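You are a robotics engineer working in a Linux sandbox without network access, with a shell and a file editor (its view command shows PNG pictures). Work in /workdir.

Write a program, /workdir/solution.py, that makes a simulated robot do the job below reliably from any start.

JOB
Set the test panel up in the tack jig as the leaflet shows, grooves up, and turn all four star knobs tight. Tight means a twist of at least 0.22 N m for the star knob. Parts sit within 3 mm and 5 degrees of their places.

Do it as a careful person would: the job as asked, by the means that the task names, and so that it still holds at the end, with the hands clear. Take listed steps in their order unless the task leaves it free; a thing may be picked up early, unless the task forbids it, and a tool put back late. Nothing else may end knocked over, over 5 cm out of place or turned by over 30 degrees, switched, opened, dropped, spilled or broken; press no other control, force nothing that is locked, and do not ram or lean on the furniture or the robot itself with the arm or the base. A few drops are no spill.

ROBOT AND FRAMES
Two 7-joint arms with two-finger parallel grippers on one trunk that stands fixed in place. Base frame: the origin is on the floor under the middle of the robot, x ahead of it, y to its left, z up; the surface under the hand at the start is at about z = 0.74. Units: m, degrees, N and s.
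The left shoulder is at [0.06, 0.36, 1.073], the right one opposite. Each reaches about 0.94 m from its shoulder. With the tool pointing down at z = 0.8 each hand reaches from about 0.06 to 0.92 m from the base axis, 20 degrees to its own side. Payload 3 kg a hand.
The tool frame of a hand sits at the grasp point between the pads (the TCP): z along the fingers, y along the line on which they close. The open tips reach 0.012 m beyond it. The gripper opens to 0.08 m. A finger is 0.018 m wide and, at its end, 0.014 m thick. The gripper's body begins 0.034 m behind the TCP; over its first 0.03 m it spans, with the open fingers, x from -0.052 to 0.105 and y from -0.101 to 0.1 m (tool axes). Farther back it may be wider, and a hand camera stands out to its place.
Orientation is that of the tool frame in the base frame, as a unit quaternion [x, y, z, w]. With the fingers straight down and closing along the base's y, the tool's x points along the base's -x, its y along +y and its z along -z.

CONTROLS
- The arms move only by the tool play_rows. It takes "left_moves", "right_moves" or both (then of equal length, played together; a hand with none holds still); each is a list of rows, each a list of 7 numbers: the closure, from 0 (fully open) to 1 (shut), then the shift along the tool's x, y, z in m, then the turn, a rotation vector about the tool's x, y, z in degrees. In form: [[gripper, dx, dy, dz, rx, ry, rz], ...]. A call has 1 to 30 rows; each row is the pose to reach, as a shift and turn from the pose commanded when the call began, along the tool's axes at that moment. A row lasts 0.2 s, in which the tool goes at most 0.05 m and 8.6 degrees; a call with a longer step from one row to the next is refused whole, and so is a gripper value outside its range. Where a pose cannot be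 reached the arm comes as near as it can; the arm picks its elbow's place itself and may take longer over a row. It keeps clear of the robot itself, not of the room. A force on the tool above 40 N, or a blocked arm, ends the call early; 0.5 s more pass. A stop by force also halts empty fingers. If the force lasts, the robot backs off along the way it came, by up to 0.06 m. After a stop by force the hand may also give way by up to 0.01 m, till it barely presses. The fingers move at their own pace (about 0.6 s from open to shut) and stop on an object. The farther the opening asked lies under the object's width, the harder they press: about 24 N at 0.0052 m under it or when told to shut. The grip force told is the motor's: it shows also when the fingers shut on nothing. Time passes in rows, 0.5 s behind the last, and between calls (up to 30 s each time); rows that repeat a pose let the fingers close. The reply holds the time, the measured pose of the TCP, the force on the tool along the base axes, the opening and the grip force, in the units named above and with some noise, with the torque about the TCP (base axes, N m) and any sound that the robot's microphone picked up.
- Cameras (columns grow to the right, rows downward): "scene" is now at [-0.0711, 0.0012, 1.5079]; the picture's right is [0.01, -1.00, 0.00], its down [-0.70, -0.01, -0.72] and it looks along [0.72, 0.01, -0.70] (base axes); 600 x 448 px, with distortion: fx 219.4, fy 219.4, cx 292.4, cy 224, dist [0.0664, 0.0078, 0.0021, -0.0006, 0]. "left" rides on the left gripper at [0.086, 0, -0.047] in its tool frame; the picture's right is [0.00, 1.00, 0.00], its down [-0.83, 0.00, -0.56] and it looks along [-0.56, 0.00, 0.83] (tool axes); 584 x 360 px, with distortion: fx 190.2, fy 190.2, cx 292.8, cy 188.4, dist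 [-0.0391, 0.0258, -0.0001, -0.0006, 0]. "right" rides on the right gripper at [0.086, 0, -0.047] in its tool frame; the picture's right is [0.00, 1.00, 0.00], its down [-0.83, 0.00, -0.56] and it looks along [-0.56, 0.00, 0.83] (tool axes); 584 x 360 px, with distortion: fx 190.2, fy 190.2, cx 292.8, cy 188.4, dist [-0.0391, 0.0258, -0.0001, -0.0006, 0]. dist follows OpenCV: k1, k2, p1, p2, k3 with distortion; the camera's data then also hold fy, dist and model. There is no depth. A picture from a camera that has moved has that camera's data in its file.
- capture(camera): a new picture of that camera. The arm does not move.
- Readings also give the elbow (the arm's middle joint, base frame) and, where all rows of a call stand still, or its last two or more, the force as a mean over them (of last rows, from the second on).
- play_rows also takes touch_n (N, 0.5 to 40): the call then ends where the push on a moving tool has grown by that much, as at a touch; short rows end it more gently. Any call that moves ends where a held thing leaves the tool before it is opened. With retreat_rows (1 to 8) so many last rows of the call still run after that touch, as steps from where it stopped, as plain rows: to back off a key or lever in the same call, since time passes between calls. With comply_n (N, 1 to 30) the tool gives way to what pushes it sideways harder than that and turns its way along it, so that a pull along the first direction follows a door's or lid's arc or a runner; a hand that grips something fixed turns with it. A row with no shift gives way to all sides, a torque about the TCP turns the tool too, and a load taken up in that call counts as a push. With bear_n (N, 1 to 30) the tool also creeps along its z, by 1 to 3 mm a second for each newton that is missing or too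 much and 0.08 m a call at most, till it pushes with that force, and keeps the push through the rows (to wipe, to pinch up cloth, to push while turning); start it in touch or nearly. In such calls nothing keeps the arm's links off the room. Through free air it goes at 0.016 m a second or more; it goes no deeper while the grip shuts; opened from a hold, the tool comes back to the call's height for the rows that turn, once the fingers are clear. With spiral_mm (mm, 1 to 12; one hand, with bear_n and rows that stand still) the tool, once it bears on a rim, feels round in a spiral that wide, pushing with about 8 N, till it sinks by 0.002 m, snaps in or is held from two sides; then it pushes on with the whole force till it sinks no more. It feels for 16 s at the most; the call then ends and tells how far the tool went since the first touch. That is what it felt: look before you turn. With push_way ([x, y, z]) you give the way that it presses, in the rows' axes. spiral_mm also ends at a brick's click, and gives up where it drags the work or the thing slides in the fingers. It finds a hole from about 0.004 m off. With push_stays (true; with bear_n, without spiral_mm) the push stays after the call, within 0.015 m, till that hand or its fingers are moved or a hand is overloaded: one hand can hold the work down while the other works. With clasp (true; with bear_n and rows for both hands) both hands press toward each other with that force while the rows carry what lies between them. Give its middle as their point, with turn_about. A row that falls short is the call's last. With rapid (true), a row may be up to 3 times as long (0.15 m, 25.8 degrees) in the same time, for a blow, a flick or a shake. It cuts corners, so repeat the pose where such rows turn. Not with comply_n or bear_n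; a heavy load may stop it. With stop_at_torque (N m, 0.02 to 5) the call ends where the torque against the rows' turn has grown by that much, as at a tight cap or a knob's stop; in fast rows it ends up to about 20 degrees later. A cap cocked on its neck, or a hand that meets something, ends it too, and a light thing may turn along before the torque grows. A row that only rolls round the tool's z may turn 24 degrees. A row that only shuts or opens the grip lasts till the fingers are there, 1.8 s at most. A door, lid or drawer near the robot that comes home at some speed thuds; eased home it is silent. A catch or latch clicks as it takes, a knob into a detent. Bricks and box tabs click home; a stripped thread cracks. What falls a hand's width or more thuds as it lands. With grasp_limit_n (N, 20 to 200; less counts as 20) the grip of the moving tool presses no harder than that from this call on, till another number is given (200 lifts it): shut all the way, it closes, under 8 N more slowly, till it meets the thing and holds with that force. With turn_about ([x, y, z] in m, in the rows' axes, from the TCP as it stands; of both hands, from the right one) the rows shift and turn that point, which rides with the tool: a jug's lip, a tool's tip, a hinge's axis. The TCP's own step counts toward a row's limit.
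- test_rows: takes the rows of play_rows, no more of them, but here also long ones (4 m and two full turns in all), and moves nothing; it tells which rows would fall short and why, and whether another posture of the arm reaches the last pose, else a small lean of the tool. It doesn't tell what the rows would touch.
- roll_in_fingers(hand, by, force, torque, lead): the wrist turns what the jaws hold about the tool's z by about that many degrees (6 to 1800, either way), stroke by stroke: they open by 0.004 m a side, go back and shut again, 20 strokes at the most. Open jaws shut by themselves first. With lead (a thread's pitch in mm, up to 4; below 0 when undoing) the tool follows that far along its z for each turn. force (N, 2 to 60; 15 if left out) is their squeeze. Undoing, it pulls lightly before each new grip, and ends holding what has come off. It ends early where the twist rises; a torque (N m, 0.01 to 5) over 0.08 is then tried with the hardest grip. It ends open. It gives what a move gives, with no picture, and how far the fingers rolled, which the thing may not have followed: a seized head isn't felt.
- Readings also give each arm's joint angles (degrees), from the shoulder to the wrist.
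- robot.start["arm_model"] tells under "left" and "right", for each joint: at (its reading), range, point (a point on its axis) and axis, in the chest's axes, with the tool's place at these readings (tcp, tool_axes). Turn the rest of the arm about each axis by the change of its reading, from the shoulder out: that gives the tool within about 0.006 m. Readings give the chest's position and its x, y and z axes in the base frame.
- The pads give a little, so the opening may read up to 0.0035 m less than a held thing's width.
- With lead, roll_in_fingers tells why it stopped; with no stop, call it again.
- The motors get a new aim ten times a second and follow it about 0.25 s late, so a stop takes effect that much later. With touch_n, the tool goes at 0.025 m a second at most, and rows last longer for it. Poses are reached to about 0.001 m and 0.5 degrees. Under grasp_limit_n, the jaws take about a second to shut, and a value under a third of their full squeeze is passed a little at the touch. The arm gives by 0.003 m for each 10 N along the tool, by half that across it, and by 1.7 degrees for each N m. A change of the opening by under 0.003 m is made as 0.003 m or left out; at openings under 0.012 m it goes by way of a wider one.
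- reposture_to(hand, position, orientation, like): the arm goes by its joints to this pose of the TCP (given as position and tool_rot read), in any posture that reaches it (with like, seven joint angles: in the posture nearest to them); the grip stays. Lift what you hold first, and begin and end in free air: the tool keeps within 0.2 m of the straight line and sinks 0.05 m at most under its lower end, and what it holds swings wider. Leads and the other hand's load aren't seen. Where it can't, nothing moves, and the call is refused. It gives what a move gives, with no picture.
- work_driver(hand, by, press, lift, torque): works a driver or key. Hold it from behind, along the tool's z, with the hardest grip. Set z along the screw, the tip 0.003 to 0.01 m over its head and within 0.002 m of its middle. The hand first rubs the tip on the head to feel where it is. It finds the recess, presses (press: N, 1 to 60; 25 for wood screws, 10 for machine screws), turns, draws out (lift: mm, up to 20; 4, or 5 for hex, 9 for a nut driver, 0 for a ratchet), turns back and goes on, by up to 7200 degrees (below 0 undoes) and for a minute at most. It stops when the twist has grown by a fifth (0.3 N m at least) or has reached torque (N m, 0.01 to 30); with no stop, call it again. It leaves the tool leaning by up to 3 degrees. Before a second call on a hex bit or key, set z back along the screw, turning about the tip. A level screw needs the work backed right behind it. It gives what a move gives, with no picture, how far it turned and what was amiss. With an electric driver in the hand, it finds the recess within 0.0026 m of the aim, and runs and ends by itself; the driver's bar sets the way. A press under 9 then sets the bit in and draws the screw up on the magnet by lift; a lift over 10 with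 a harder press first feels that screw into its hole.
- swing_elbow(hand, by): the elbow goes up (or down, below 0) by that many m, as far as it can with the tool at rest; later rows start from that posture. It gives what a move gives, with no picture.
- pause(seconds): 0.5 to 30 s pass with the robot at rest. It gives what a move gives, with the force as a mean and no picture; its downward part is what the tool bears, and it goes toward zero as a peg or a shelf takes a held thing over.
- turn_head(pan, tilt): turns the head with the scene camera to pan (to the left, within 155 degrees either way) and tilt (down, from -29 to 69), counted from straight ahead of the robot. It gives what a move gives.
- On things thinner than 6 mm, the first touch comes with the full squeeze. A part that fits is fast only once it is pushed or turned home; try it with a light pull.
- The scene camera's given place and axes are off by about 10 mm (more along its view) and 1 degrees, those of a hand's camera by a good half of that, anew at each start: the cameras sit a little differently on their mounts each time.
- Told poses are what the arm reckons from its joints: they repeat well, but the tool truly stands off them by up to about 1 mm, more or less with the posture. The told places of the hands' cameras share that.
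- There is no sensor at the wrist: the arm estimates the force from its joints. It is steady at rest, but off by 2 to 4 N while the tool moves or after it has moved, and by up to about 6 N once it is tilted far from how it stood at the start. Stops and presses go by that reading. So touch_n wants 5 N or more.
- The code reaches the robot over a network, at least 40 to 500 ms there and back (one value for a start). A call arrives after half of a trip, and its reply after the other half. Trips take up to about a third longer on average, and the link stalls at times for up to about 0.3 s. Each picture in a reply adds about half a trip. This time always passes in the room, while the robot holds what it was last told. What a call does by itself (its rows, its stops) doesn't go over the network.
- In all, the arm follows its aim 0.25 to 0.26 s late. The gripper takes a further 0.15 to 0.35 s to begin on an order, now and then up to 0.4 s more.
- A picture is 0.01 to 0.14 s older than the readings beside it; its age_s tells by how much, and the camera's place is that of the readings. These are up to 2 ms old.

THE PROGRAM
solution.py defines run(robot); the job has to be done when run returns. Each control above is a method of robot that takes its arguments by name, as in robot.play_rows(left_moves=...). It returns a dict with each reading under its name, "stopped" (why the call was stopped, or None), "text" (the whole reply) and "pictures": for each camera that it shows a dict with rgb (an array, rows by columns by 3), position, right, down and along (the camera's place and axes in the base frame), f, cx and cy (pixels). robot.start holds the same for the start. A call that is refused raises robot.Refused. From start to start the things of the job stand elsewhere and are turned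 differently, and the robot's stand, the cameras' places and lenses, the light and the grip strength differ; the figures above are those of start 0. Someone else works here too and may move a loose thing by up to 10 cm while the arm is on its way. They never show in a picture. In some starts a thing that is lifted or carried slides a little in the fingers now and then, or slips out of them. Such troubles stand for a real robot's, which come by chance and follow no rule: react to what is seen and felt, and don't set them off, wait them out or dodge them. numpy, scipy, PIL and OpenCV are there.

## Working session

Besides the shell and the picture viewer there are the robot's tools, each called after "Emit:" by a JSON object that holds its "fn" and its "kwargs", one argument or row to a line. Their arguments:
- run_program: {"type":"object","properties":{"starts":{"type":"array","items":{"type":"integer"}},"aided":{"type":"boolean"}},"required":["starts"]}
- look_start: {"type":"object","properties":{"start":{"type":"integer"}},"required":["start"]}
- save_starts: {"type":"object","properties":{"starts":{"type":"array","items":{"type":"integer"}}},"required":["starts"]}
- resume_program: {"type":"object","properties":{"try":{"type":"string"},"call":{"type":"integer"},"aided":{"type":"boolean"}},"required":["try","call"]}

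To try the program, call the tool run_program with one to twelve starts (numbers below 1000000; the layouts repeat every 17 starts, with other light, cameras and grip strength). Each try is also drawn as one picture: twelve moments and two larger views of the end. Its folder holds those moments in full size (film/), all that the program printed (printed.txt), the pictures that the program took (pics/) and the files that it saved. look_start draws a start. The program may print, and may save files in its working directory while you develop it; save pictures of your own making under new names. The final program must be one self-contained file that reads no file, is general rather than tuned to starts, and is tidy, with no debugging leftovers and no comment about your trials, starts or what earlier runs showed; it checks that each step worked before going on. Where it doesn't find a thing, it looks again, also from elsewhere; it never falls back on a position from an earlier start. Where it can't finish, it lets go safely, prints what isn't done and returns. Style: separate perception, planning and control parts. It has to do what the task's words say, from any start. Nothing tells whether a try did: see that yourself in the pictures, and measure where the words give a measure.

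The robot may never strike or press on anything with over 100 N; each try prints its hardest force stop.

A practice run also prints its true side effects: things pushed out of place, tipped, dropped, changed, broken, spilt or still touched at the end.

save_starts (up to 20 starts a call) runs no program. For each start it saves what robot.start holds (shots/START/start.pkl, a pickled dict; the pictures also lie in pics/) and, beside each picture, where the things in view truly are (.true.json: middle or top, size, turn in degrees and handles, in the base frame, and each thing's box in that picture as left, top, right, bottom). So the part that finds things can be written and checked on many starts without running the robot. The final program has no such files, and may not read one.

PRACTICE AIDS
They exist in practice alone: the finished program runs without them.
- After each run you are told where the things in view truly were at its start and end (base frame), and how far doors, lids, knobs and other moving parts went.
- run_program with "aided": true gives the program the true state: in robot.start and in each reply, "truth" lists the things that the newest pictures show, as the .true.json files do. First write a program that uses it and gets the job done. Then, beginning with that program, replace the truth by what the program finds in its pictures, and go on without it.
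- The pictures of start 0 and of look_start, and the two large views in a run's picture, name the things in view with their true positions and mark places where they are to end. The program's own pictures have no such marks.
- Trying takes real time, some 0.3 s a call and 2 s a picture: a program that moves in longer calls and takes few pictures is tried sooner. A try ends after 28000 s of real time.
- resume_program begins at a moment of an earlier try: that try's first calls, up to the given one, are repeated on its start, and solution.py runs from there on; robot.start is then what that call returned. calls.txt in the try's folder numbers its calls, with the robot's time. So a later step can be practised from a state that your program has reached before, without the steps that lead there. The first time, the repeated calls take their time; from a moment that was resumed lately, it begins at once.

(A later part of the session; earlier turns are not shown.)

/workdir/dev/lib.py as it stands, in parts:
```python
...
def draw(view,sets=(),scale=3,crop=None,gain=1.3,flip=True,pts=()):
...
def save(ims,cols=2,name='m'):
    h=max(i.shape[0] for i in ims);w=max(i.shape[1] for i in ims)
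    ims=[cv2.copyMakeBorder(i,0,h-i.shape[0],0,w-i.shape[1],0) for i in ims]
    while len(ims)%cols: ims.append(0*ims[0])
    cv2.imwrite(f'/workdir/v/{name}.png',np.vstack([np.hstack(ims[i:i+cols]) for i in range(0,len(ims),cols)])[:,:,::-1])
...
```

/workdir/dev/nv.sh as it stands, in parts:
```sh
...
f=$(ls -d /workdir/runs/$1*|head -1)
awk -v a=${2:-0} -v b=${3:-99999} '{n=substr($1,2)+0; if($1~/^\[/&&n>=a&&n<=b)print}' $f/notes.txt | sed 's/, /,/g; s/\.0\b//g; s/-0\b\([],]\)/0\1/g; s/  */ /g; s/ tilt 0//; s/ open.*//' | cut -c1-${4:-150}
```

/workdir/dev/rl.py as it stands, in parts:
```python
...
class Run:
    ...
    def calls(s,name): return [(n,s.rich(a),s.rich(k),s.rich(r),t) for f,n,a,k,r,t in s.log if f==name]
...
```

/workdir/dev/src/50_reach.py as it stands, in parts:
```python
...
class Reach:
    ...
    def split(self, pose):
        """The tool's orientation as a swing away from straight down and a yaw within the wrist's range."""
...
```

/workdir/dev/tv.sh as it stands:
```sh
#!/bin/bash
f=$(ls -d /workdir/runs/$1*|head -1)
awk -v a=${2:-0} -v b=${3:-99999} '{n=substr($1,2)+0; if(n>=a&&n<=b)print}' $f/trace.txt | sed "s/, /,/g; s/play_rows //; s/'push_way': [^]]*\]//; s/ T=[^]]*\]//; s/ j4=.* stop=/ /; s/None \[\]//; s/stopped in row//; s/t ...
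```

Emit:
{"fn": "run_program", "kwargs": {
  "starts": [0,2,3,4,5,7,13,14],
  "aided": true
}}

```text
start 0: the program ran to its end; ended at 416 s after 185 calls; force stops 0; side effects: none; picture: runs/015_start0/film.png
truly, at the start (base frame, m): stop pin middle [0.743, -0.17, 0.77], turned -82.0 degrees; stop pin middle [0.75, -0.221, 0.77], turned -82.0 degrees; stop pin middle [0.758, -0.273, 0.77], turned -82.0 degrees; stop pin middle [0.765, -0.324, 0.77], turned -82.0 degrees; backing bar middle [0.571, 0.332, 0.747], turned -81.0 degrees; sill plank middle [0.893, 0.319, 0.759], turned -104.0 degrees; clamp bar middle [0.82, -0.27, 0.746], turned -93.0 degrees; backing bar middle [0.618, 0.307, 0.747], turned -91.0 degrees; sill plank middle [0.677, 0.298, 0.759], turned 96.0 degrees; clamp bar middle [0.927, -0.268, 0.746], turned -84.0 degrees; middle plank middle [0.797, 0.366, 0.751], turned -94.0 degrees; run-off tab middle [0.591, -0.084, 0.758], turned -72.0 degrees; run-off tab middle [0.563, -0.179, 0.758], turned -92.0 degrees; run-off tab middle [0.587, -0.27, 0.758], turned -86.0 degrees; run-off tab middle [0.621, -0.331, 0.758], turned -94.0 degrees; star knob middle [0.642, -0.153, 0.753], turned -8.0 degrees
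truly, at the end (base frame, m): stop pin middle [0.755, -0.103, 0.765], turned -68.0 degrees; stop pin middle [0.75, -0.221, 0.77], turned -82.0 degrees; stop pin middle [0.758, -0.273, 0.77], turned -82.0 degrees; stop pin middle [0.645, -0.195, 0.751], turned 170.0 degrees; backing bar middle [0.571, 0.332, 0.747], turned -81.0 degrees; sill plank middle [0.893, 0.319, 0.759], turned -104.0 degrees; clamp bar middle [0.82, -0.27, 0.746], turned -93.0 degrees; backing bar middle [0.618, 0.307, 0.747], turned -91.0 degrees; sill plank middle [0.693, 0.251, 0.77], turned 90.0 degrees; clamp bar middle [0.927, -0.268, 0.746], turned -84.0 degrees; middle plank middle [0.744, 0.136, 0.776], turned -96.0 degrees; run-off tab middle [0.648, -0.012, 0.778], turned -78.0 degrees; run-off tab middle [0.563, -0.179, 0.758], turned -92.0 degrees; run-off tab middle [0.586, -0.27, 0.758], turned -84.0 degrees; run-off tab middle [0.621, -0.331, 0.758], turned -94.0 degrees; star knob middle [0.621, -0.243, 0.757], turned 42.0 degrees

start 2: the program ran to its end; ended at 693 s after 293 calls; force stops 0; side effects: none; picture: runs/015_start2/film.png
truly, at the start (base frame, m): stop pin middle [0.765, -0.187, 0.77], turned -85.0 degrees; stop pin middle [0.77, -0.239, 0.77], turned -85.0 degrees; stop pin middle [0.774, -0.291, 0.77], turned -85.0 degrees; stop pin middle [0.778, -0.343, 0.77], turned -85.0 degrees; backing bar middle [0.583, 0.382, 0.747], turned -85.0 degrees; sill plank middle [0.931, 0.276, 0.759], turned -90.0 degrees; clamp bar middle [0.833, -0.241, 0.746], turned -91.0 degrees; backing bar middle [0.636, 0.269, 0.747], turned -100.0 degrees; sill plank middle [0.712, 0.32, 0.759], turned 92.0 degrees; clamp bar middle [0.881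, -0.284, 0.746], turned -92.0 degrees; middle plank middle [0.82, 0.334, 0.751], turned -114.0 degrees; run-off tab middle [0.594, -0.13, 0.758], turned -102.0 degrees; run-off tab middle [0.575, -0.226, 0.758], turned -82.0 degrees; run-off tab middle [0.605, -0.298, 0.758], turned -101.0 degrees; run-off tab middle [0.735, -0.427, 0.758], turned -99.0 degrees; star knob middle [0.593, -0.054, 0.753], turned -26.0 degrees
truly, at the end (base frame, m): stop pin middle [0.765, -0.187, 0.77], turned -85.0 degrees; stop pin middle [0.567, 0.155, 0.751], turned -75.0 degrees; stop pin middle [0.619, -0.119, 0.751], turned 38.0 degrees; stop pin middle [0.833, -0.044, 0.776], turned 39.0 degrees; backing bar middle [0.728, 0.05, 0.767], turned -90.0 degrees; sill plank middle [0.931, 0.276, 0.759], turned -90.0 degrees; clamp bar middle [0.833, -0.241, 0.746], turned -91.0 degrees; backing bar middle [0.782, 0.05, 0.767], turned 90.0 degrees; sill plank middle [0.723, 0.37, 0.759], turned 91.0 degrees; clamp bar middle [0.881, -0.284, 0.746], turned -92.0 degrees; middle plank middle [0.784, 0.249, 0.764], turned -115.0 degrees; run-off tab middle [0.777, 0.145, 0.778], turned 91.0 degrees; run-off tab middle [0.733, 0.145, 0.778], turned 90.0 degrees; run-off tab middle [0.733, -0.045, 0.778], turned -90.0 degrees; run-off tab middle [0.777, -0.046, 0.778], turned 90.0 degrees; star knob middle [0.622, -0.028, 0.753], turned -31.0 degrees

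start 3: the program ran to its end; ended at 699 s after 309 calls; force stops 0; side effects: none; picture: runs/015_start3/film.png
truly, at the start (base frame, m): stop pin middle [0.766, -0.166, 0.77], turned -98.0 degrees; stop pin middle [0.758, -0.217, 0.77], turned -98.0 degrees; stop pin middle [0.75, -0.268, 0.77], turned -98.0 degrees; stop pin middle [0.743, -0.32, 0.77], turned -98.0 degrees; backing bar middle [0.578, 0.382, 0.747], turned -91.0 degrees; sill plank middle [0.908, 0.366, 0.759], turned -71.0 degrees; clamp bar middle [0.837, -0.245, 0.746], turned -85.0 degrees; backing bar middle [0.626, 0.324, 0.747], turned -90.0 degrees; sill plank middle [0.684, 0.289, 0.759], turned 92.0 degrees; clamp bar middle [0.906, -0.254, 0.746], turned -81.0 degrees; middle plank middle [0.787, 0.326, 0.751], turned -94.0 degrees; run-off tab middle [0.606, -0.169, 0.758], turned -94.0 degrees; run-off tab middle [0.617, -0.237, 0.758], turned -105.0 degrees; run-off tab middle [0.605, -0.308, 0.758], turned -66.0 degrees; run-off tab middle [0.713, -0.413, 0.758], turned -66.0 degrees; star knob middle [0.661, -0.158, 0.753], turned 6.0 degrees
truly, at the end (base frame, m): stop pin middle [0.766, -0.166, 0.77], turned -98.0 degrees; stop pin middle [0.943, -0.109, 0.751], turned 66.0 degrees; stop pin middle [0.592, 0.036, 0.751], turned 42.0 degrees; stop pin middle [0.602, -0.021, 0.751], turned 37.0 degrees; sill plank middle [0.803, 0.05, 0.794], turned -90.0 degrees; clamp bar middle [0.837, -0.245, 0.746], turned -85.0 degrees; sill plank middle [0.708, 0.049, 0.794], turned 90.0 degrees; clamp bar middle [0.906, -0.254, 0.746], turned -81.0 degrees; middle plank middle [0.755, 0.05, 0.786], turned -90.0 degrees; run-off tab middle [0.777,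 0.146, 0.778], turned 90.0 degrees; run-off tab middle [0.733, 0.146, 0.778], turned 90.0 degrees; run-off tab middle [0.733, -0.046, 0.778], turned -89.0 degrees; run-off tab middle [0.777, -0.046, 0.778], turned 90.0 degrees; star knob middle [0.702, -0.165, 0.753], turned 10.0 degrees; star knob middle [0.682, -0.222, 0.753], turned 2.0 degrees; star knob middle [0.676, -0.291, 0.753], turned 7.0 degrees

start 4: the program ran to its end; ended at 488 s after 184 calls; force stops 0; side effects: none; picture: runs/015_start4/film.png
truly, at the start (base frame, m): stop pin middle [0.746, -0.221, 0.77], turned -79.0 degrees; stop pin middle [0.756, -0.272, 0.77], turned -79.0 degrees; stop pin middle [0.766, -0.323, 0.77], turned -79.0 degrees; stop pin middle [0.776, -0.374, 0.77], turned -79.0 degrees; backing bar middle [0.588, 0.227, 0.747], turned -81.0 degrees; sill plank middle [0.91, 0.359, 0.759], turned -65.0 degrees; clamp bar middle [0.833, -0.274, 0.746], turned -87.0 degrees; backing bar middle [0.639, 0.363, 0.747], turned -91.0 degrees; sill plank middle [0.702, 0.331, 0.759], turned 99.0 degrees; clamp bar middle [0.884, -0.275, 0.746], turned -89.0 degrees; middle plank middle [0.789, 0.38, 0.751], turned -87.0 degrees; run-off tab middle [0.577, -0.099, 0.758], turned -124.0 degrees; run-off tab middle [0.569, -0.157, 0.758], turned -99.0 degrees; run-off tab middle [0.578, -0.222, 0.758], turned -78.0 degrees; run-off tab middle [0.583, -0.33, 0.758], turned -68.0 degrees; star knob middle [0.69, -0.138, 0.753], turned -16.0 degrees
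truly, at the end (base frame, m): stop pin middle [0.746, -0.221, 0.77], turned -79.0 degrees; stop pin middle [0.599, 0.062, 0.751], turned 41.0 degrees; stop pin middle [0.766, -0.323, 0.77], turned -79.0 degrees; stop pin middle [0.564, -0.039, 0.751], turned -100.0 degrees; backing bar middle [0.588, 0.227, 0.747], turned -81.0 degrees; sill plank middle [0.91, 0.359, 0.759], turned -65.0 degrees; clamp bar middle [0.833, -0.274, 0.746], turned -87.0 degrees; backing bar middle [0.639, 0.363, 0.747], turned -91.0 degrees; sill plank middle [0.878, 0.072, 0.783], turned -120.0 degrees; clamp bar middle [0.884, -0.275, 0.746], turned -89.0 degrees; middle plank middle [0.789, 0.38, 0.751], turned -87.0 degrees; run-off tab middle [0.577, -0.099, 0.758], turned -124.0 degrees; run-off tab middle [0.569, -0.157, 0.758], turned -99.0 degrees; run-off tab middle [0.744, 0.122, 0.78], turned 117.0 degrees; run-off tab middle [0.745, -0.082, 0.778], turned -89.0 degrees; star knob middle [0.69, -0.138, 0.753], turned -16.0 degrees

start 5: the program ran to its end; ended at 671 s after 314 calls; force stops 0; side effects: none; picture: runs/015_start5/film.png
truly, at the start (base frame, m): stop pin middle [0.763, -0.164, 0.77], turned -97.0 degrees; stop pin middle [0.756, -0.216, 0.77], turned -97.0 degrees; stop pin middle [0.75, -0.267, 0.77], turned -97.0 degrees; stop pin middle [0.743, -0.319, 0.77], turned -97.0 degrees; backing bar middle [0.574, 0.374, 0.747], turned -80.0 degrees; sill plank middle [0.883, 0.335, 0.759], turned -81.0 degrees; clamp bar middle [0.841, -0.236, 0.746], turned -87.0 degrees; backing bar middle [0.64, 0.369, 0.747], turned -96.0 degrees; sill plank middle [0.703, 0.34, 0.759], turned 91.0 degrees; clamp bar middle [0.913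, -0.196, 0.746], turned -101.0 degrees; middle plank middle [0.783, 0.291, 0.751], turned -97.0 degrees; run-off tab middle [0.614, -0.168, 0.758], turned -74.0 degrees; run-off tab middle [0.62, -0.233, 0.758], turned -101.0 degrees; run-off tab middle [0.622, -0.285, 0.758], turned -101.0 degrees; run-off tab middle [0.692, -0.424, 0.758], turned -60.0 degrees; star knob middle [0.595, -0.108, 0.753], turned 19.0 degrees
truly, at the end (base frame, m): stop pin middle [0.763, -0.164, 0.77], turned -97.0 degrees; stop pin middle [0.577, -0.065, 0.751], turned 33.0 degrees; stop pin middle [0.749, -0.267, 0.77], turned -97.0 degrees; stop pin middle [0.886, -0.02, 0.759], turned 49.0 degrees; sill plank middle [0.803, 0.05, 0.794], turned -90.0 degrees; clamp bar middle [0.841, -0.236, 0.746], turned -87.0 degrees; sill plank middle [0.707, 0.049, 0.794], turned 90.0 degrees; clamp bar middle [0.913, -0.196, 0.746], turned -101.0 degrees; middle plank middle [0.755, 0.05, 0.786], turned 90.0 degrees; run-off tab middle [0.777, 0.146, 0.778], turned -90.0 degrees; run-off tab middle [0.733, 0.146, 0.778], turned 90.0 degrees; run-off tab middle [0.733, -0.046, 0.778], turned -90.0 degrees; run-off tab middle [0.777, -0.046, 0.778], turned 90.0 degrees; star knob middle [0.564, 0.096, 0.754], turned 26.0 degrees; star knob middle [0.745, 0.109, 0.81], turned 154.0 degrees; star knob middle [0.719, -0.14, 0.754], turned -25.0 degrees

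start 7: the program ran to its end; ended at 405 s after 175 calls; force stops 0; side effects: none; picture: runs/015_start7/film.png
truly, at the start (base frame, m): stop pin middle [0.743, -0.161, 0.77], turned -85.0 degrees; stop pin middle [0.748, -0.213, 0.77], turned -85.0 degrees; stop pin middle [0.753, -0.265, 0.77], turned -85.0 degrees; stop pin middle [0.758, -0.317, 0.77], turned -85.0 degrees; backing bar middle [0.586, 0.31, 0.747], turned -96.0 degrees; sill plank middle [0.921, 0.27, 0.759], turned -86.0 degrees; clamp bar middle [0.829, -0.267, 0.746], turned -91.0 degrees; backing bar middle [0.642, 0.316, 0.747], turned -95.0 degrees; sill plank middle [0.711, 0.339, 0.759], turned 86.0 degrees; clamp bar middle [0.89, -0.145, 0.746], turned -95.0 degrees; middle plank middle [0.806, 0.362, 0.751], turned -99.0 degrees; run-off tab middle [0.576, -0.145, 0.758], turned -114.0 degrees; run-off tab middle [0.624, -0.218, 0.758], turned -95.0 degrees; run-off tab middle [0.577, -0.278, 0.758], turned -55.0 degrees; run-off tab middle [0.583, -0.375, 0.758], turned -87.0 degrees; star knob middle [0.594, -0.047, 0.753], turned -28.0 degrees
truly, at the end (base frame, m): stop pin middle [0.859, -0.115, 0.751], turned 38.0 degrees; stop pin middle [0.709, -0.111, 0.751], turned 51.0 degrees; stop pin middle [0.753, -0.265, 0.77], turned -85.0 degrees; stop pin middle [0.764, -0.027, 0.776], turned -65.0 degrees; backing bar middle [0.586, 0.31, 0.747], turned -96.0 degrees; sill plank middle [0.921, 0.27, 0.759], turned -86.0 degrees; clamp bar middle [0.829, -0.267, 0.746], turned -92.0 degrees; backing bar middle [0.642, 0.316, 0.747], turned -95.0 degrees; sill plank middle [0.731, 0.073, 0.784], turned 94.0 degrees; clamp bar middle [0.89,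 -0.145, 0.746], turned -95.0 degrees; middle plank middle [0.806, 0.362, 0.751], turned -99.0 degrees; run-off tab middle [0.65, -0.018, 0.778], turned -103.0 degrees; run-off tab middle [0.624, -0.218, 0.758], turned -95.0 degrees; run-off tab middle [0.577, -0.278, 0.758], turned -55.0 degrees; run-off tab middle [0.583, -0.375, 0.758], turned -87.0 degrees; star knob middle [0.61, 0.045, 0.753], turned -34.0 degrees

start 13: the program ran to its end; ended at 472 s after 198 calls; force stops 0; side effects: none; picture: runs/015_start13/film.png
truly, at the start (base frame, m): stop pin middle [0.762, -0.15, 0.77], turned -84.0 degrees; stop pin middle [0.768, -0.202, 0.77], turned -84.0 degrees; stop pin middle [0.774, -0.254, 0.77], turned -84.0 degrees; stop pin middle [0.779, -0.305, 0.77], turned -84.0 degrees; backing bar middle [0.576, 0.34, 0.747], turned -80.0 degrees; sill plank middle [0.91, 0.35, 0.759], turned -76.0 degrees; clamp bar middle [0.839, -0.258, 0.746], turned -90.0 degrees; backing bar middle [0.632, 0.362, 0.747], turned -83.0 degrees; sill plank middle [0.714, 0.371, 0.759], turned 92.0 degrees; clamp bar middle [0.91, -0.289, 0.746], turned -98.0 degrees; middle plank middle [0.802, 0.318, 0.751], turned -87.0 degrees; run-off tab middle [0.594, -0.106, 0.758], turned -115.0 degrees; run-off tab middle [0.589, -0.21, 0.758], turned -66.0 degrees; run-off tab middle [0.563, -0.307, 0.758], turned -81.0 degrees; run-off tab middle [0.62, -0.413, 0.758], turned -63.0 degrees; star knob middle [0.607, -0.037, 0.753], turned 2.0 degrees
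truly, at the end (base frame, m): stop pin middle [0.721, -0.101, 0.751], turned 89.0 degrees; stop pin middle [0.761, -0.208, 0.77], turned -71.0 degrees; stop pin middle [0.834, -0.014, 0.785], turned 13.0 degrees; stop pin middle [0.619, -0.015, 0.751], turned 17.0 degrees; backing bar middle [0.563, 0.337, 0.749], turned -85.0 degrees; sill plank middle [0.91, 0.35, 0.759], turned -76.0 degrees; clamp bar middle [0.789, -0.171, 0.764], turned -78.0 degrees; backing bar middle [0.632, 0.362, 0.747], turned -83.0 degrees; sill plank middle [0.714, 0.371, 0.759], turned 92.0 degrees; clamp bar middle [0.91, -0.289, 0.746], turned -98.0 degrees; middle plank middle [0.802, 0.318, 0.751], turned -87.0 degrees; run-off tab middle [0.591, -0.11, 0.758], turned -117.0 degrees; run-off tab middle [0.589, -0.21, 0.758], turned -66.0 degrees; run-off tab middle [0.563, -0.307, 0.758], turned -81.0 degrees; run-off tab middle [0.62, -0.413, 0.758], turned -63.0 degrees; star knob middle [0.604, -0.067, 0.753], turned -38.0 degrees

start 14: the program ran to its end; ended at 634 s after 276 calls; force stops 0; side effects: tj knob0 on the floor; picture: runs/015_start14/film.png
truly, at the start (base frame, m): stop pin middle [0.777, -0.182, 0.77], turned -94.0 degrees; stop pin middle [0.774, -0.233, 0.77], turned -94.0 degrees; stop pin middle [0.771, -0.285, 0.77], turned -94.0 degrees; stop pin middle [0.767, -0.337, 0.77], turned -94.0 degrees; backing bar middle [0.562, 0.25, 0.747], turned -91.0 degrees; sill plank middle [0.877, 0.336, 0.759], turned -103.0 degrees; clamp bar middle [0.838, -0.254, 0.746], turned -87.0 degrees; backing bar middle [0.638, 0.323, 0.747], turned -98.0 degrees; sill plank middle [0.702, 0.322, 0.759], turned 90.0 degrees; clamp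 bar middle [0.928, -0.217, 0.746], turned -81.0 degrees; middle plank middle [0.779, 0.346, 0.751], turned -92.0 degrees; run-off tab middle [0.614, -0.168, 0.758], turned -98.0 degrees; run-off tab middle [0.594, -0.241, 0.758], turned -93.0 degrees; run-off tab middle [0.615, -0.301, 0.758], turned -92.0 degrees; run-off tab middle [0.575, -0.373, 0.758], turned -89.0 degrees; star knob middle [0.592, -0.036, 0.753], turned -6.0 degrees
truly, at the end (base frame, m): stop pin middle [0.776, -0.182, 0.77], turned -94.0 degrees; stop pin middle [0.909, 0.011, 0.751], turned 42.0 degrees; stop pin middle [0.561, -0.043, 0.751], turned -1.0 degrees; stop pin middle [0.614, -0.078, 0.751], turned -69.0 degrees; backing bar middle [0.782, 0.05, 0.767], turned 90.0 degrees; sill plank middle [0.877, 0.336, 0.759], turned -103.0 degrees; clamp bar middle [0.83, -0.147, 0.764], turned -74.0 degrees; backing bar middle [0.728, 0.05, 0.767], turned -90.0 degrees; sill plank middle [0.719, 0.216, 0.798], turned 95.0 degrees; clamp bar middle [0.928, -0.217, 0.746], turned -81.0 degrees; middle plank middle [0.779, 0.346, 0.751], turned -92.0 degrees; run-off tab middle [0.777, 0.146, 0.778], turned -90.0 degrees; run-off tab middle [0.733, 0.145, 0.778], turned 90.0 degrees; run-off tab middle [0.733, -0.046, 0.778], turned -90.0 degrees; run-off tab middle [0.777, -0.046, 0.778], turned 90.0 degrees; star knob middle [0.145, -0.594, 0.017], turned 55.0 degrees
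```

```bash
cd /workdir/dev; for s in 0 2 3 4 5 7 13 14; do echo "== $s"; grep -E "drop|level|Error|failed|setback|LOST|BLOCK" /workdir/runs/015_start$s/notes.txt | sed 's/, /,/g' | cut -c1-150; done
```

```text
== 0
[34] level 0
[54] drop stop pin [613.0,-120.9,794.9] [([0.645,-0.195,0.751],170.0,90,[0.737,0.765])]
[56] setback the star knob isn't where it was
[76] drop star knob [666.9,74.9,840.2] [([0.621,-0.243,0.757],42.0,90,[0.74,0.775])]
[78] setback the stop pin isn't where it was
[99] drop run-off tab [681.4,27.3,787.2] [([0.648,-0.012,0.778],-78.0,0,[0.76,0.797])]
[120] drop star knob [791.4,-76.6,843.7] []
[143] drop stop pin [789.9,-21.4,797.4] [([0.755,-0.103,0.765],-68.0,0,[0.74,0.791]),([0.645,-0.195,0.751],170.0,90,[0.737,0.765])]
[163] drop middle plank [755.6,60.3,808.5] [([0.742,0.136,0.776],-91.0,0,[0.765,0.787])]
[183] drop sill plank [695.7,152.5,846.9] [([0.693,0.251,0.77],90.0,8,[0.74,0.801])]
== 2
[34] level 2
[147] drop star knob [684.7,-98.7,830.1] []
[167] drop star knob [655.8,1.6,788.9] [([0.622,-0.028,0.753],-31.0,0,[0.74,0.766])]
[188] drop star knob [731.9,-35.4,836.6] []
[208] drop stop pin [670.5,99.9,770.9] [([0.567,0.155,0.751],-75.0,90,[0.736,0.767])]
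[228] drop star knob [818.3,-49.9,852.6] []
[248] drop stop pin [844.2,-44.8,829.8] [([0.833,-0.044,0.776],39.0,69,[0.752,0.799])]
[268] drop stop pin [607.8,-111.2,782.3] [([0.619,-0.119,0.751],38.0,90,[0.736,0.766])]
[271] setback the sill plank isn't where it was
[291] drop middle plank [759.4,218.6,813.5] [([0.784,0.249,0.764],-115.0,9,[0.74,0.787])]
== 3
[34] level 4
[78] setback the grip missed the run-off tab
[80] setback the run-off tab isn't where it was
[201] setback the star knob isn't where it was
[222] drop stop pin [816.8,-43.2,847.6] [([0.943,-0.109,0.751],66.0,90,[0.738,0.764])]
[242] drop stop pin [666.6,-26.6,823.4] [([0.592,0.036,0.751],42.0,90,[0.736,0.766])]
[262] drop star knob [678.5,-125.8,830.2] []
[264] setback the stop pin isn't where it was
[284] drop star knob [710.3,-62.5,845.8] [([0.702,-0.165,0.753],10.0,180,[0.74,0.766])]
[305] drop stop pin [607.0,-6.5,810.6] [([0.592,0.036,0.751],42.0,90,[0.736,0.766]),([0.602,-0.021,0.751],37.0,90,[0.736,0.766])]
[307] setback the stop pin isn't where it was
== 4
[34] level 0
[54] drop run-off tab [733.6,-46.5,777.5] [([0.746,-0.084,0.778],-88.0,0,[0.76,0.797])]
[74] drop star knob [795.2,-70.8,847.2] []
[96] drop run-off tab [724.9,126.1,787.7] [([0.744,0.122,0.78],117.0,90,[0.765,0.795])]
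[117] drop star knob [619.5,-73.0,808.6] []
[137] drop stop pin [656.6,54.1,788.4] [([0.564,-0.039,0.751],-100.0,90,[0.736,0.766])]
[158] drop stop pin [671.1,-0.1,769.7] [([0.599,0.062,0.751],41.0,90,[0.736,0.767])]
[180] drop sill plank [800.6,61.7,846.8] [([0.878,0.072,0.783],-120.0,106,[0.74,0.826])]
[182] setback the stop pin isn't where it was
== 5
[34] level 4
[169] setback the sill plank isn't where it was
[206] drop star knob [711.4,-161.6,834.0] []
[227] drop star knob [692.4,149.5,851.5] [([0.564,0.096,0.754],26.0,53,[0.726,0.783])]
[247] drop star knob [816.0,149.8,851.1] []
[268] drop stop pin [619.9,-80.3,809.1] [([0.577,-0.065,0.751],33.0,90,[0.736,0.766])]
[288] drop star knob [791.9,-79.2,841.2] []
[290] setback the stop pin isn't where it was
[310] drop stop pin [819.4,-45.3,845.7] [([0.577,-0.065,0.751],33.0,90,[0.736,0.766]),([0.886,-0.02,0.759],49.0,57,[0.733,0.786])]
[312] setback the stop pin isn't where it was
== 7
[34] level 0
[42] setback the grip missed the star knob
[45] setback the star knob isn't where it was
[66] drop run-off tab [702.7,91.2,835.1] [([0.65,-0.018,0.778],-103.0,0,[0.76,0.797])]
[87] drop stop pin [714.6,-11.8,810.9] [([0.764,-0.027,0.776],-65.0,91,[0.76,0.792])]
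[107] drop star knob [818.0,-49.5,850.6] []
[127] drop stop pin [804.3,-45.7,847.2] [([0.859,-0.115,0.751],38.0,90,[0.736,0.766])]
[147] drop stop pin [646.8,-96.1,800.4] [([0.709,-0.111,0.751],51.0,90,[0.738,0.763])]
[151] setback the star knob isn't where it was
[153] setback the backing bar isn't where it was
[173] drop sill plank [709.6,54.2,826.4] [([0.731,0.073,0.784],94.0,0,[0.765,0.803])]
== 13
[34] level 4
[44] LOST backing bar [782.5,52.2,787.9] None
[47] fill failed lost
[68] drop star knob [815.9,-49.0,851.8] [([0.807,-0.135,0.754],-43.0,53,[0.726,0.783])]
[88] drop stop pin [605.7,7.4,793.4] [([0.619,-0.015,0.751],17.0,90,[0.736,0.766])]
[90] setback the star knob isn't where it was
[111] drop stop pin [839.8,0.9,786.5] [([0.834,-0.014,0.785],13.0,0,[0.76,0.811])]
[134] drop stop pin [788.3,-23.5,798.7] [([0.759,-0.114,0.761],-67.0,50,[0.734,0.788])]
[136] setback the stop pin isn't where it was
[157] drop star knob [698.1,-117.3,834.3] []
[177] drop star knob [610.3,-97.1,803.6] []
[196] drop clamp bar [785.7,-145.7,846.7] [([0.789,-0.171,0.764],-78.0,91,[0.74,0.788])]
== 14
[34] level 2
[146] drop stop pin [638.3,6.4,787.5] [([0.63,-0.038,0.751],-2.0,90,[0.736,0.766])]
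[148] setback the star knob isn't where it was
[170] drop star knob [816.1,150.7,852.4] [([0.145,-0.594,0.017],55.0,90,[0.0,0.035])]
[190] drop star knob [685.0,-231.5,798.5] []
[210] drop stop pin [655.4,-24.4,786.4] [([0.561,-0.043,0.751],-1.0,90,[0.736,0.766]),([0.614,-0.078,0.751],-69.0,90,[0.736,0.767])]
[231] drop stop pin [838.3,-2.8,793.2] [([0.909,0.011,0.751],42.0,90,[0.736,0.766]),([0.561,-0.043,0.751],-1.0,90,[0.736,0.766])]
[233] setback the stop pin isn't where it was
[253] drop clamp bar [744.4,-57.3,847.0] [([0.83,-0.147,0.764],-74.0,90,[0.74,0.789])]
[274] drop sill plank [705.7,131.5,845.8] [([0.719,0.216,0.798],95.0,62,[0.736,0.86])]
```

View /workdir/runs/015_start5/film.png

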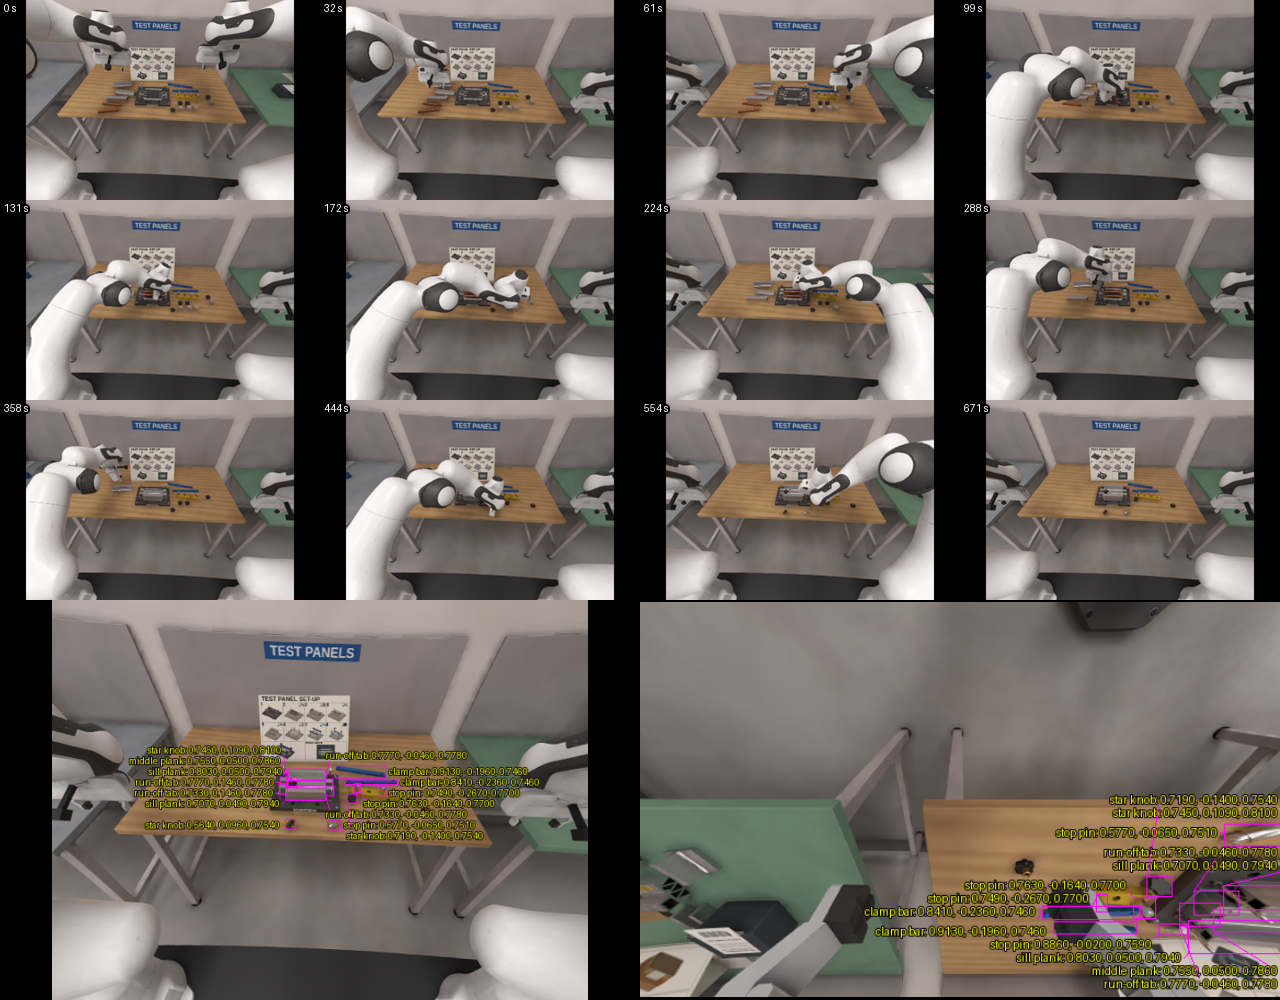

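```bash
cd /workdir/dev; ./tv.sh 015_start13 36 47 230; grep -l "left the tool" /workdir/runs/0*/trace.txt; for f in $(grep -l "left the tool" /workdir/runs/014*/trace.txt); do echo $f; grep -B3 -A1 "left the tool" $f | sed "s/, /,/g; s/play_rows //; s/ T=[^]]*\]//; s/ j4=.* stop=/ /" | cut -c1-200; done; grep -h -A1 LOST /workdir/runs/014*/notes.txt | cut -c1-330
```

```text
[36] t=87.8 left n=19 p=[576.7,339.2,841.5] F=[-0.5,2.4,-0.2] open=0.0341 grip=0.1 
[38] t=89.6 left n=4 p=[577.5,338.4,796.5] F=[0.6,2.0,1.1] open=0.0341 grip=0.1 
[39] t=92.2 left n=8 {'touch_n': 12} p=[577.5,338.8,756.7] F=[-0.1,1.7,1.1] open=0.0341 grip=0.0 
[40] t=93.7 left n=2 p=[577.5,338.8,756.7] F=[0.2,2.7,0.6] open=0.0179 grip=22.0 
[41] t=95.7 left n=7 p=[576.9,338.9,776.8] F=[-0.4,1.3,0.2] open=0.0 grip=17.1  7 (left): the held thing left the tool; the commanded pose is now the measured one []
[43] t=102.8 left n=30 p=[693.7,51.2,810.2] F=[-1.5,1.0,-1.7] open=0.0 grip=16.8 
[44] t=105.8 left n=12 p=[782.5,52.2,787.9] F=[-0.9,0.9,1.0] open=0.0 grip=16.5 
[45] t=111.7 left n=2 p=[773.3,51.7,788.6] F=[-34.3,9.0,9.2] open=0.0524 grip=0.0 
[46] t=114.0 left n=8 p=[781.3,52.2,867.8] F=[-0.4,0.6,-1.6] open=0.0603 grip=0.0 
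/workdir/runs/014_start1/trace.txt
/workdir/runs/014_start8/trace.txt
/workdir/runs/015_start13/trace.txt
/workdir/runs/014_start1/trace.txt
[152] t=392.3 left n=8 {'touch_n': 12} p=[768.4,299.8,755.0] F=[-1.7,1.3,0.3] open=0.0601 grip=0.1 None []
[153] t=394.3 left n=2 {} p=[768.4,299.8,755.2] F=[-2.0,1.5,0.4] open=0.0536 grip=24.9 None []
[154] t=396.6 left n=7 {} p=[768.5,299.5,775.5] F=[-2.6,-1.7,-4.1] open=0.0536 grip=24.8 None []
[156] t=399.6 left n=28 {} p=[768.9,296.9,876.8] F=[-1.8,0.7,-3.1] open=0.0 grip=17.4 stopped in row 6 (left hand): the held thing left the tool; the commanded pose is now the measured one []
[157] t=401.5 left n=2 {} p=[769.0,296.8,876.7] F=[-1.7,0.6,-2.8] open=0.0605 grip=0.2 None []
/workdir/runs/014_start8/trace.txt
[40] t=97.3 left n=2 {} p=[560.2,298.4,756.7] F=[-0.1,-0.6,0.8] open=0.0177 grip=35.4 None []
[41] t=99.4 left n=7 {} p=[560.3,297.7,776.5] F=[1.1,0.6,-3.0] open=0.0177 grip=34.8 None []
[43] t=106.4 left n=29 {} p=[735.5,100.6,867.9] F=[0.6,1.8,-2.1] open=0.0177 grip=35.2 None []
[44] t=109.8 left n=14 {} p=[782.0,49.0,791.3] F=[-1.6,0.7,2.7] open=0.0 grip=25.8 stopped in row 13 (left hand): the held thing left the tool; the commanded pose is now the measured one []
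[45] t=111.5 left n=2 {} p=[782.0,48.9,791.3] F=[-1.7,0.5,2.0] open=0.06 grip=0.0 None []
[156] LOST middle plank [768.9, 296.9, 876.8] stopped in row 6 (left hand): the held thing left the tool; the commanded pose is now the measured one
[159] truth [([0.748, 0.303, 0.751], 0, [0.74, 0.762])]
--
[44] LOST backing bar [782.0, 49.0, 791.3] stopped in row 13 (left hand): the held thing left the tool; the commanded pose is now the measured one
[47] truth [([0.783, 0.046, 0.77], 2, [0.76, 0.78]), ([0.617, 0.292, 0.747], 0, [0.74, 0.755])]
```

```bash
cd /workdir/dev; cat > t_d0.py <<'E'
from rl import *
import sys
ims=[]
for a in sys.argv[1:]:
    s,c=a.split(':'); R=Run('015_start'+s+'/'[:0]) if False else Run('015_start'+s)
    for n,(kind,last,views,known,tz),k,r,t in R.calls('drop'):
        if n==int(c):
            for v in views[:2]: ims.append(draw(v,scale=1,gain=1.2))
save(ims,2)
E
python t_d0.py 5:247 2:248 4:96 4:74
```

```text
(no output)
```

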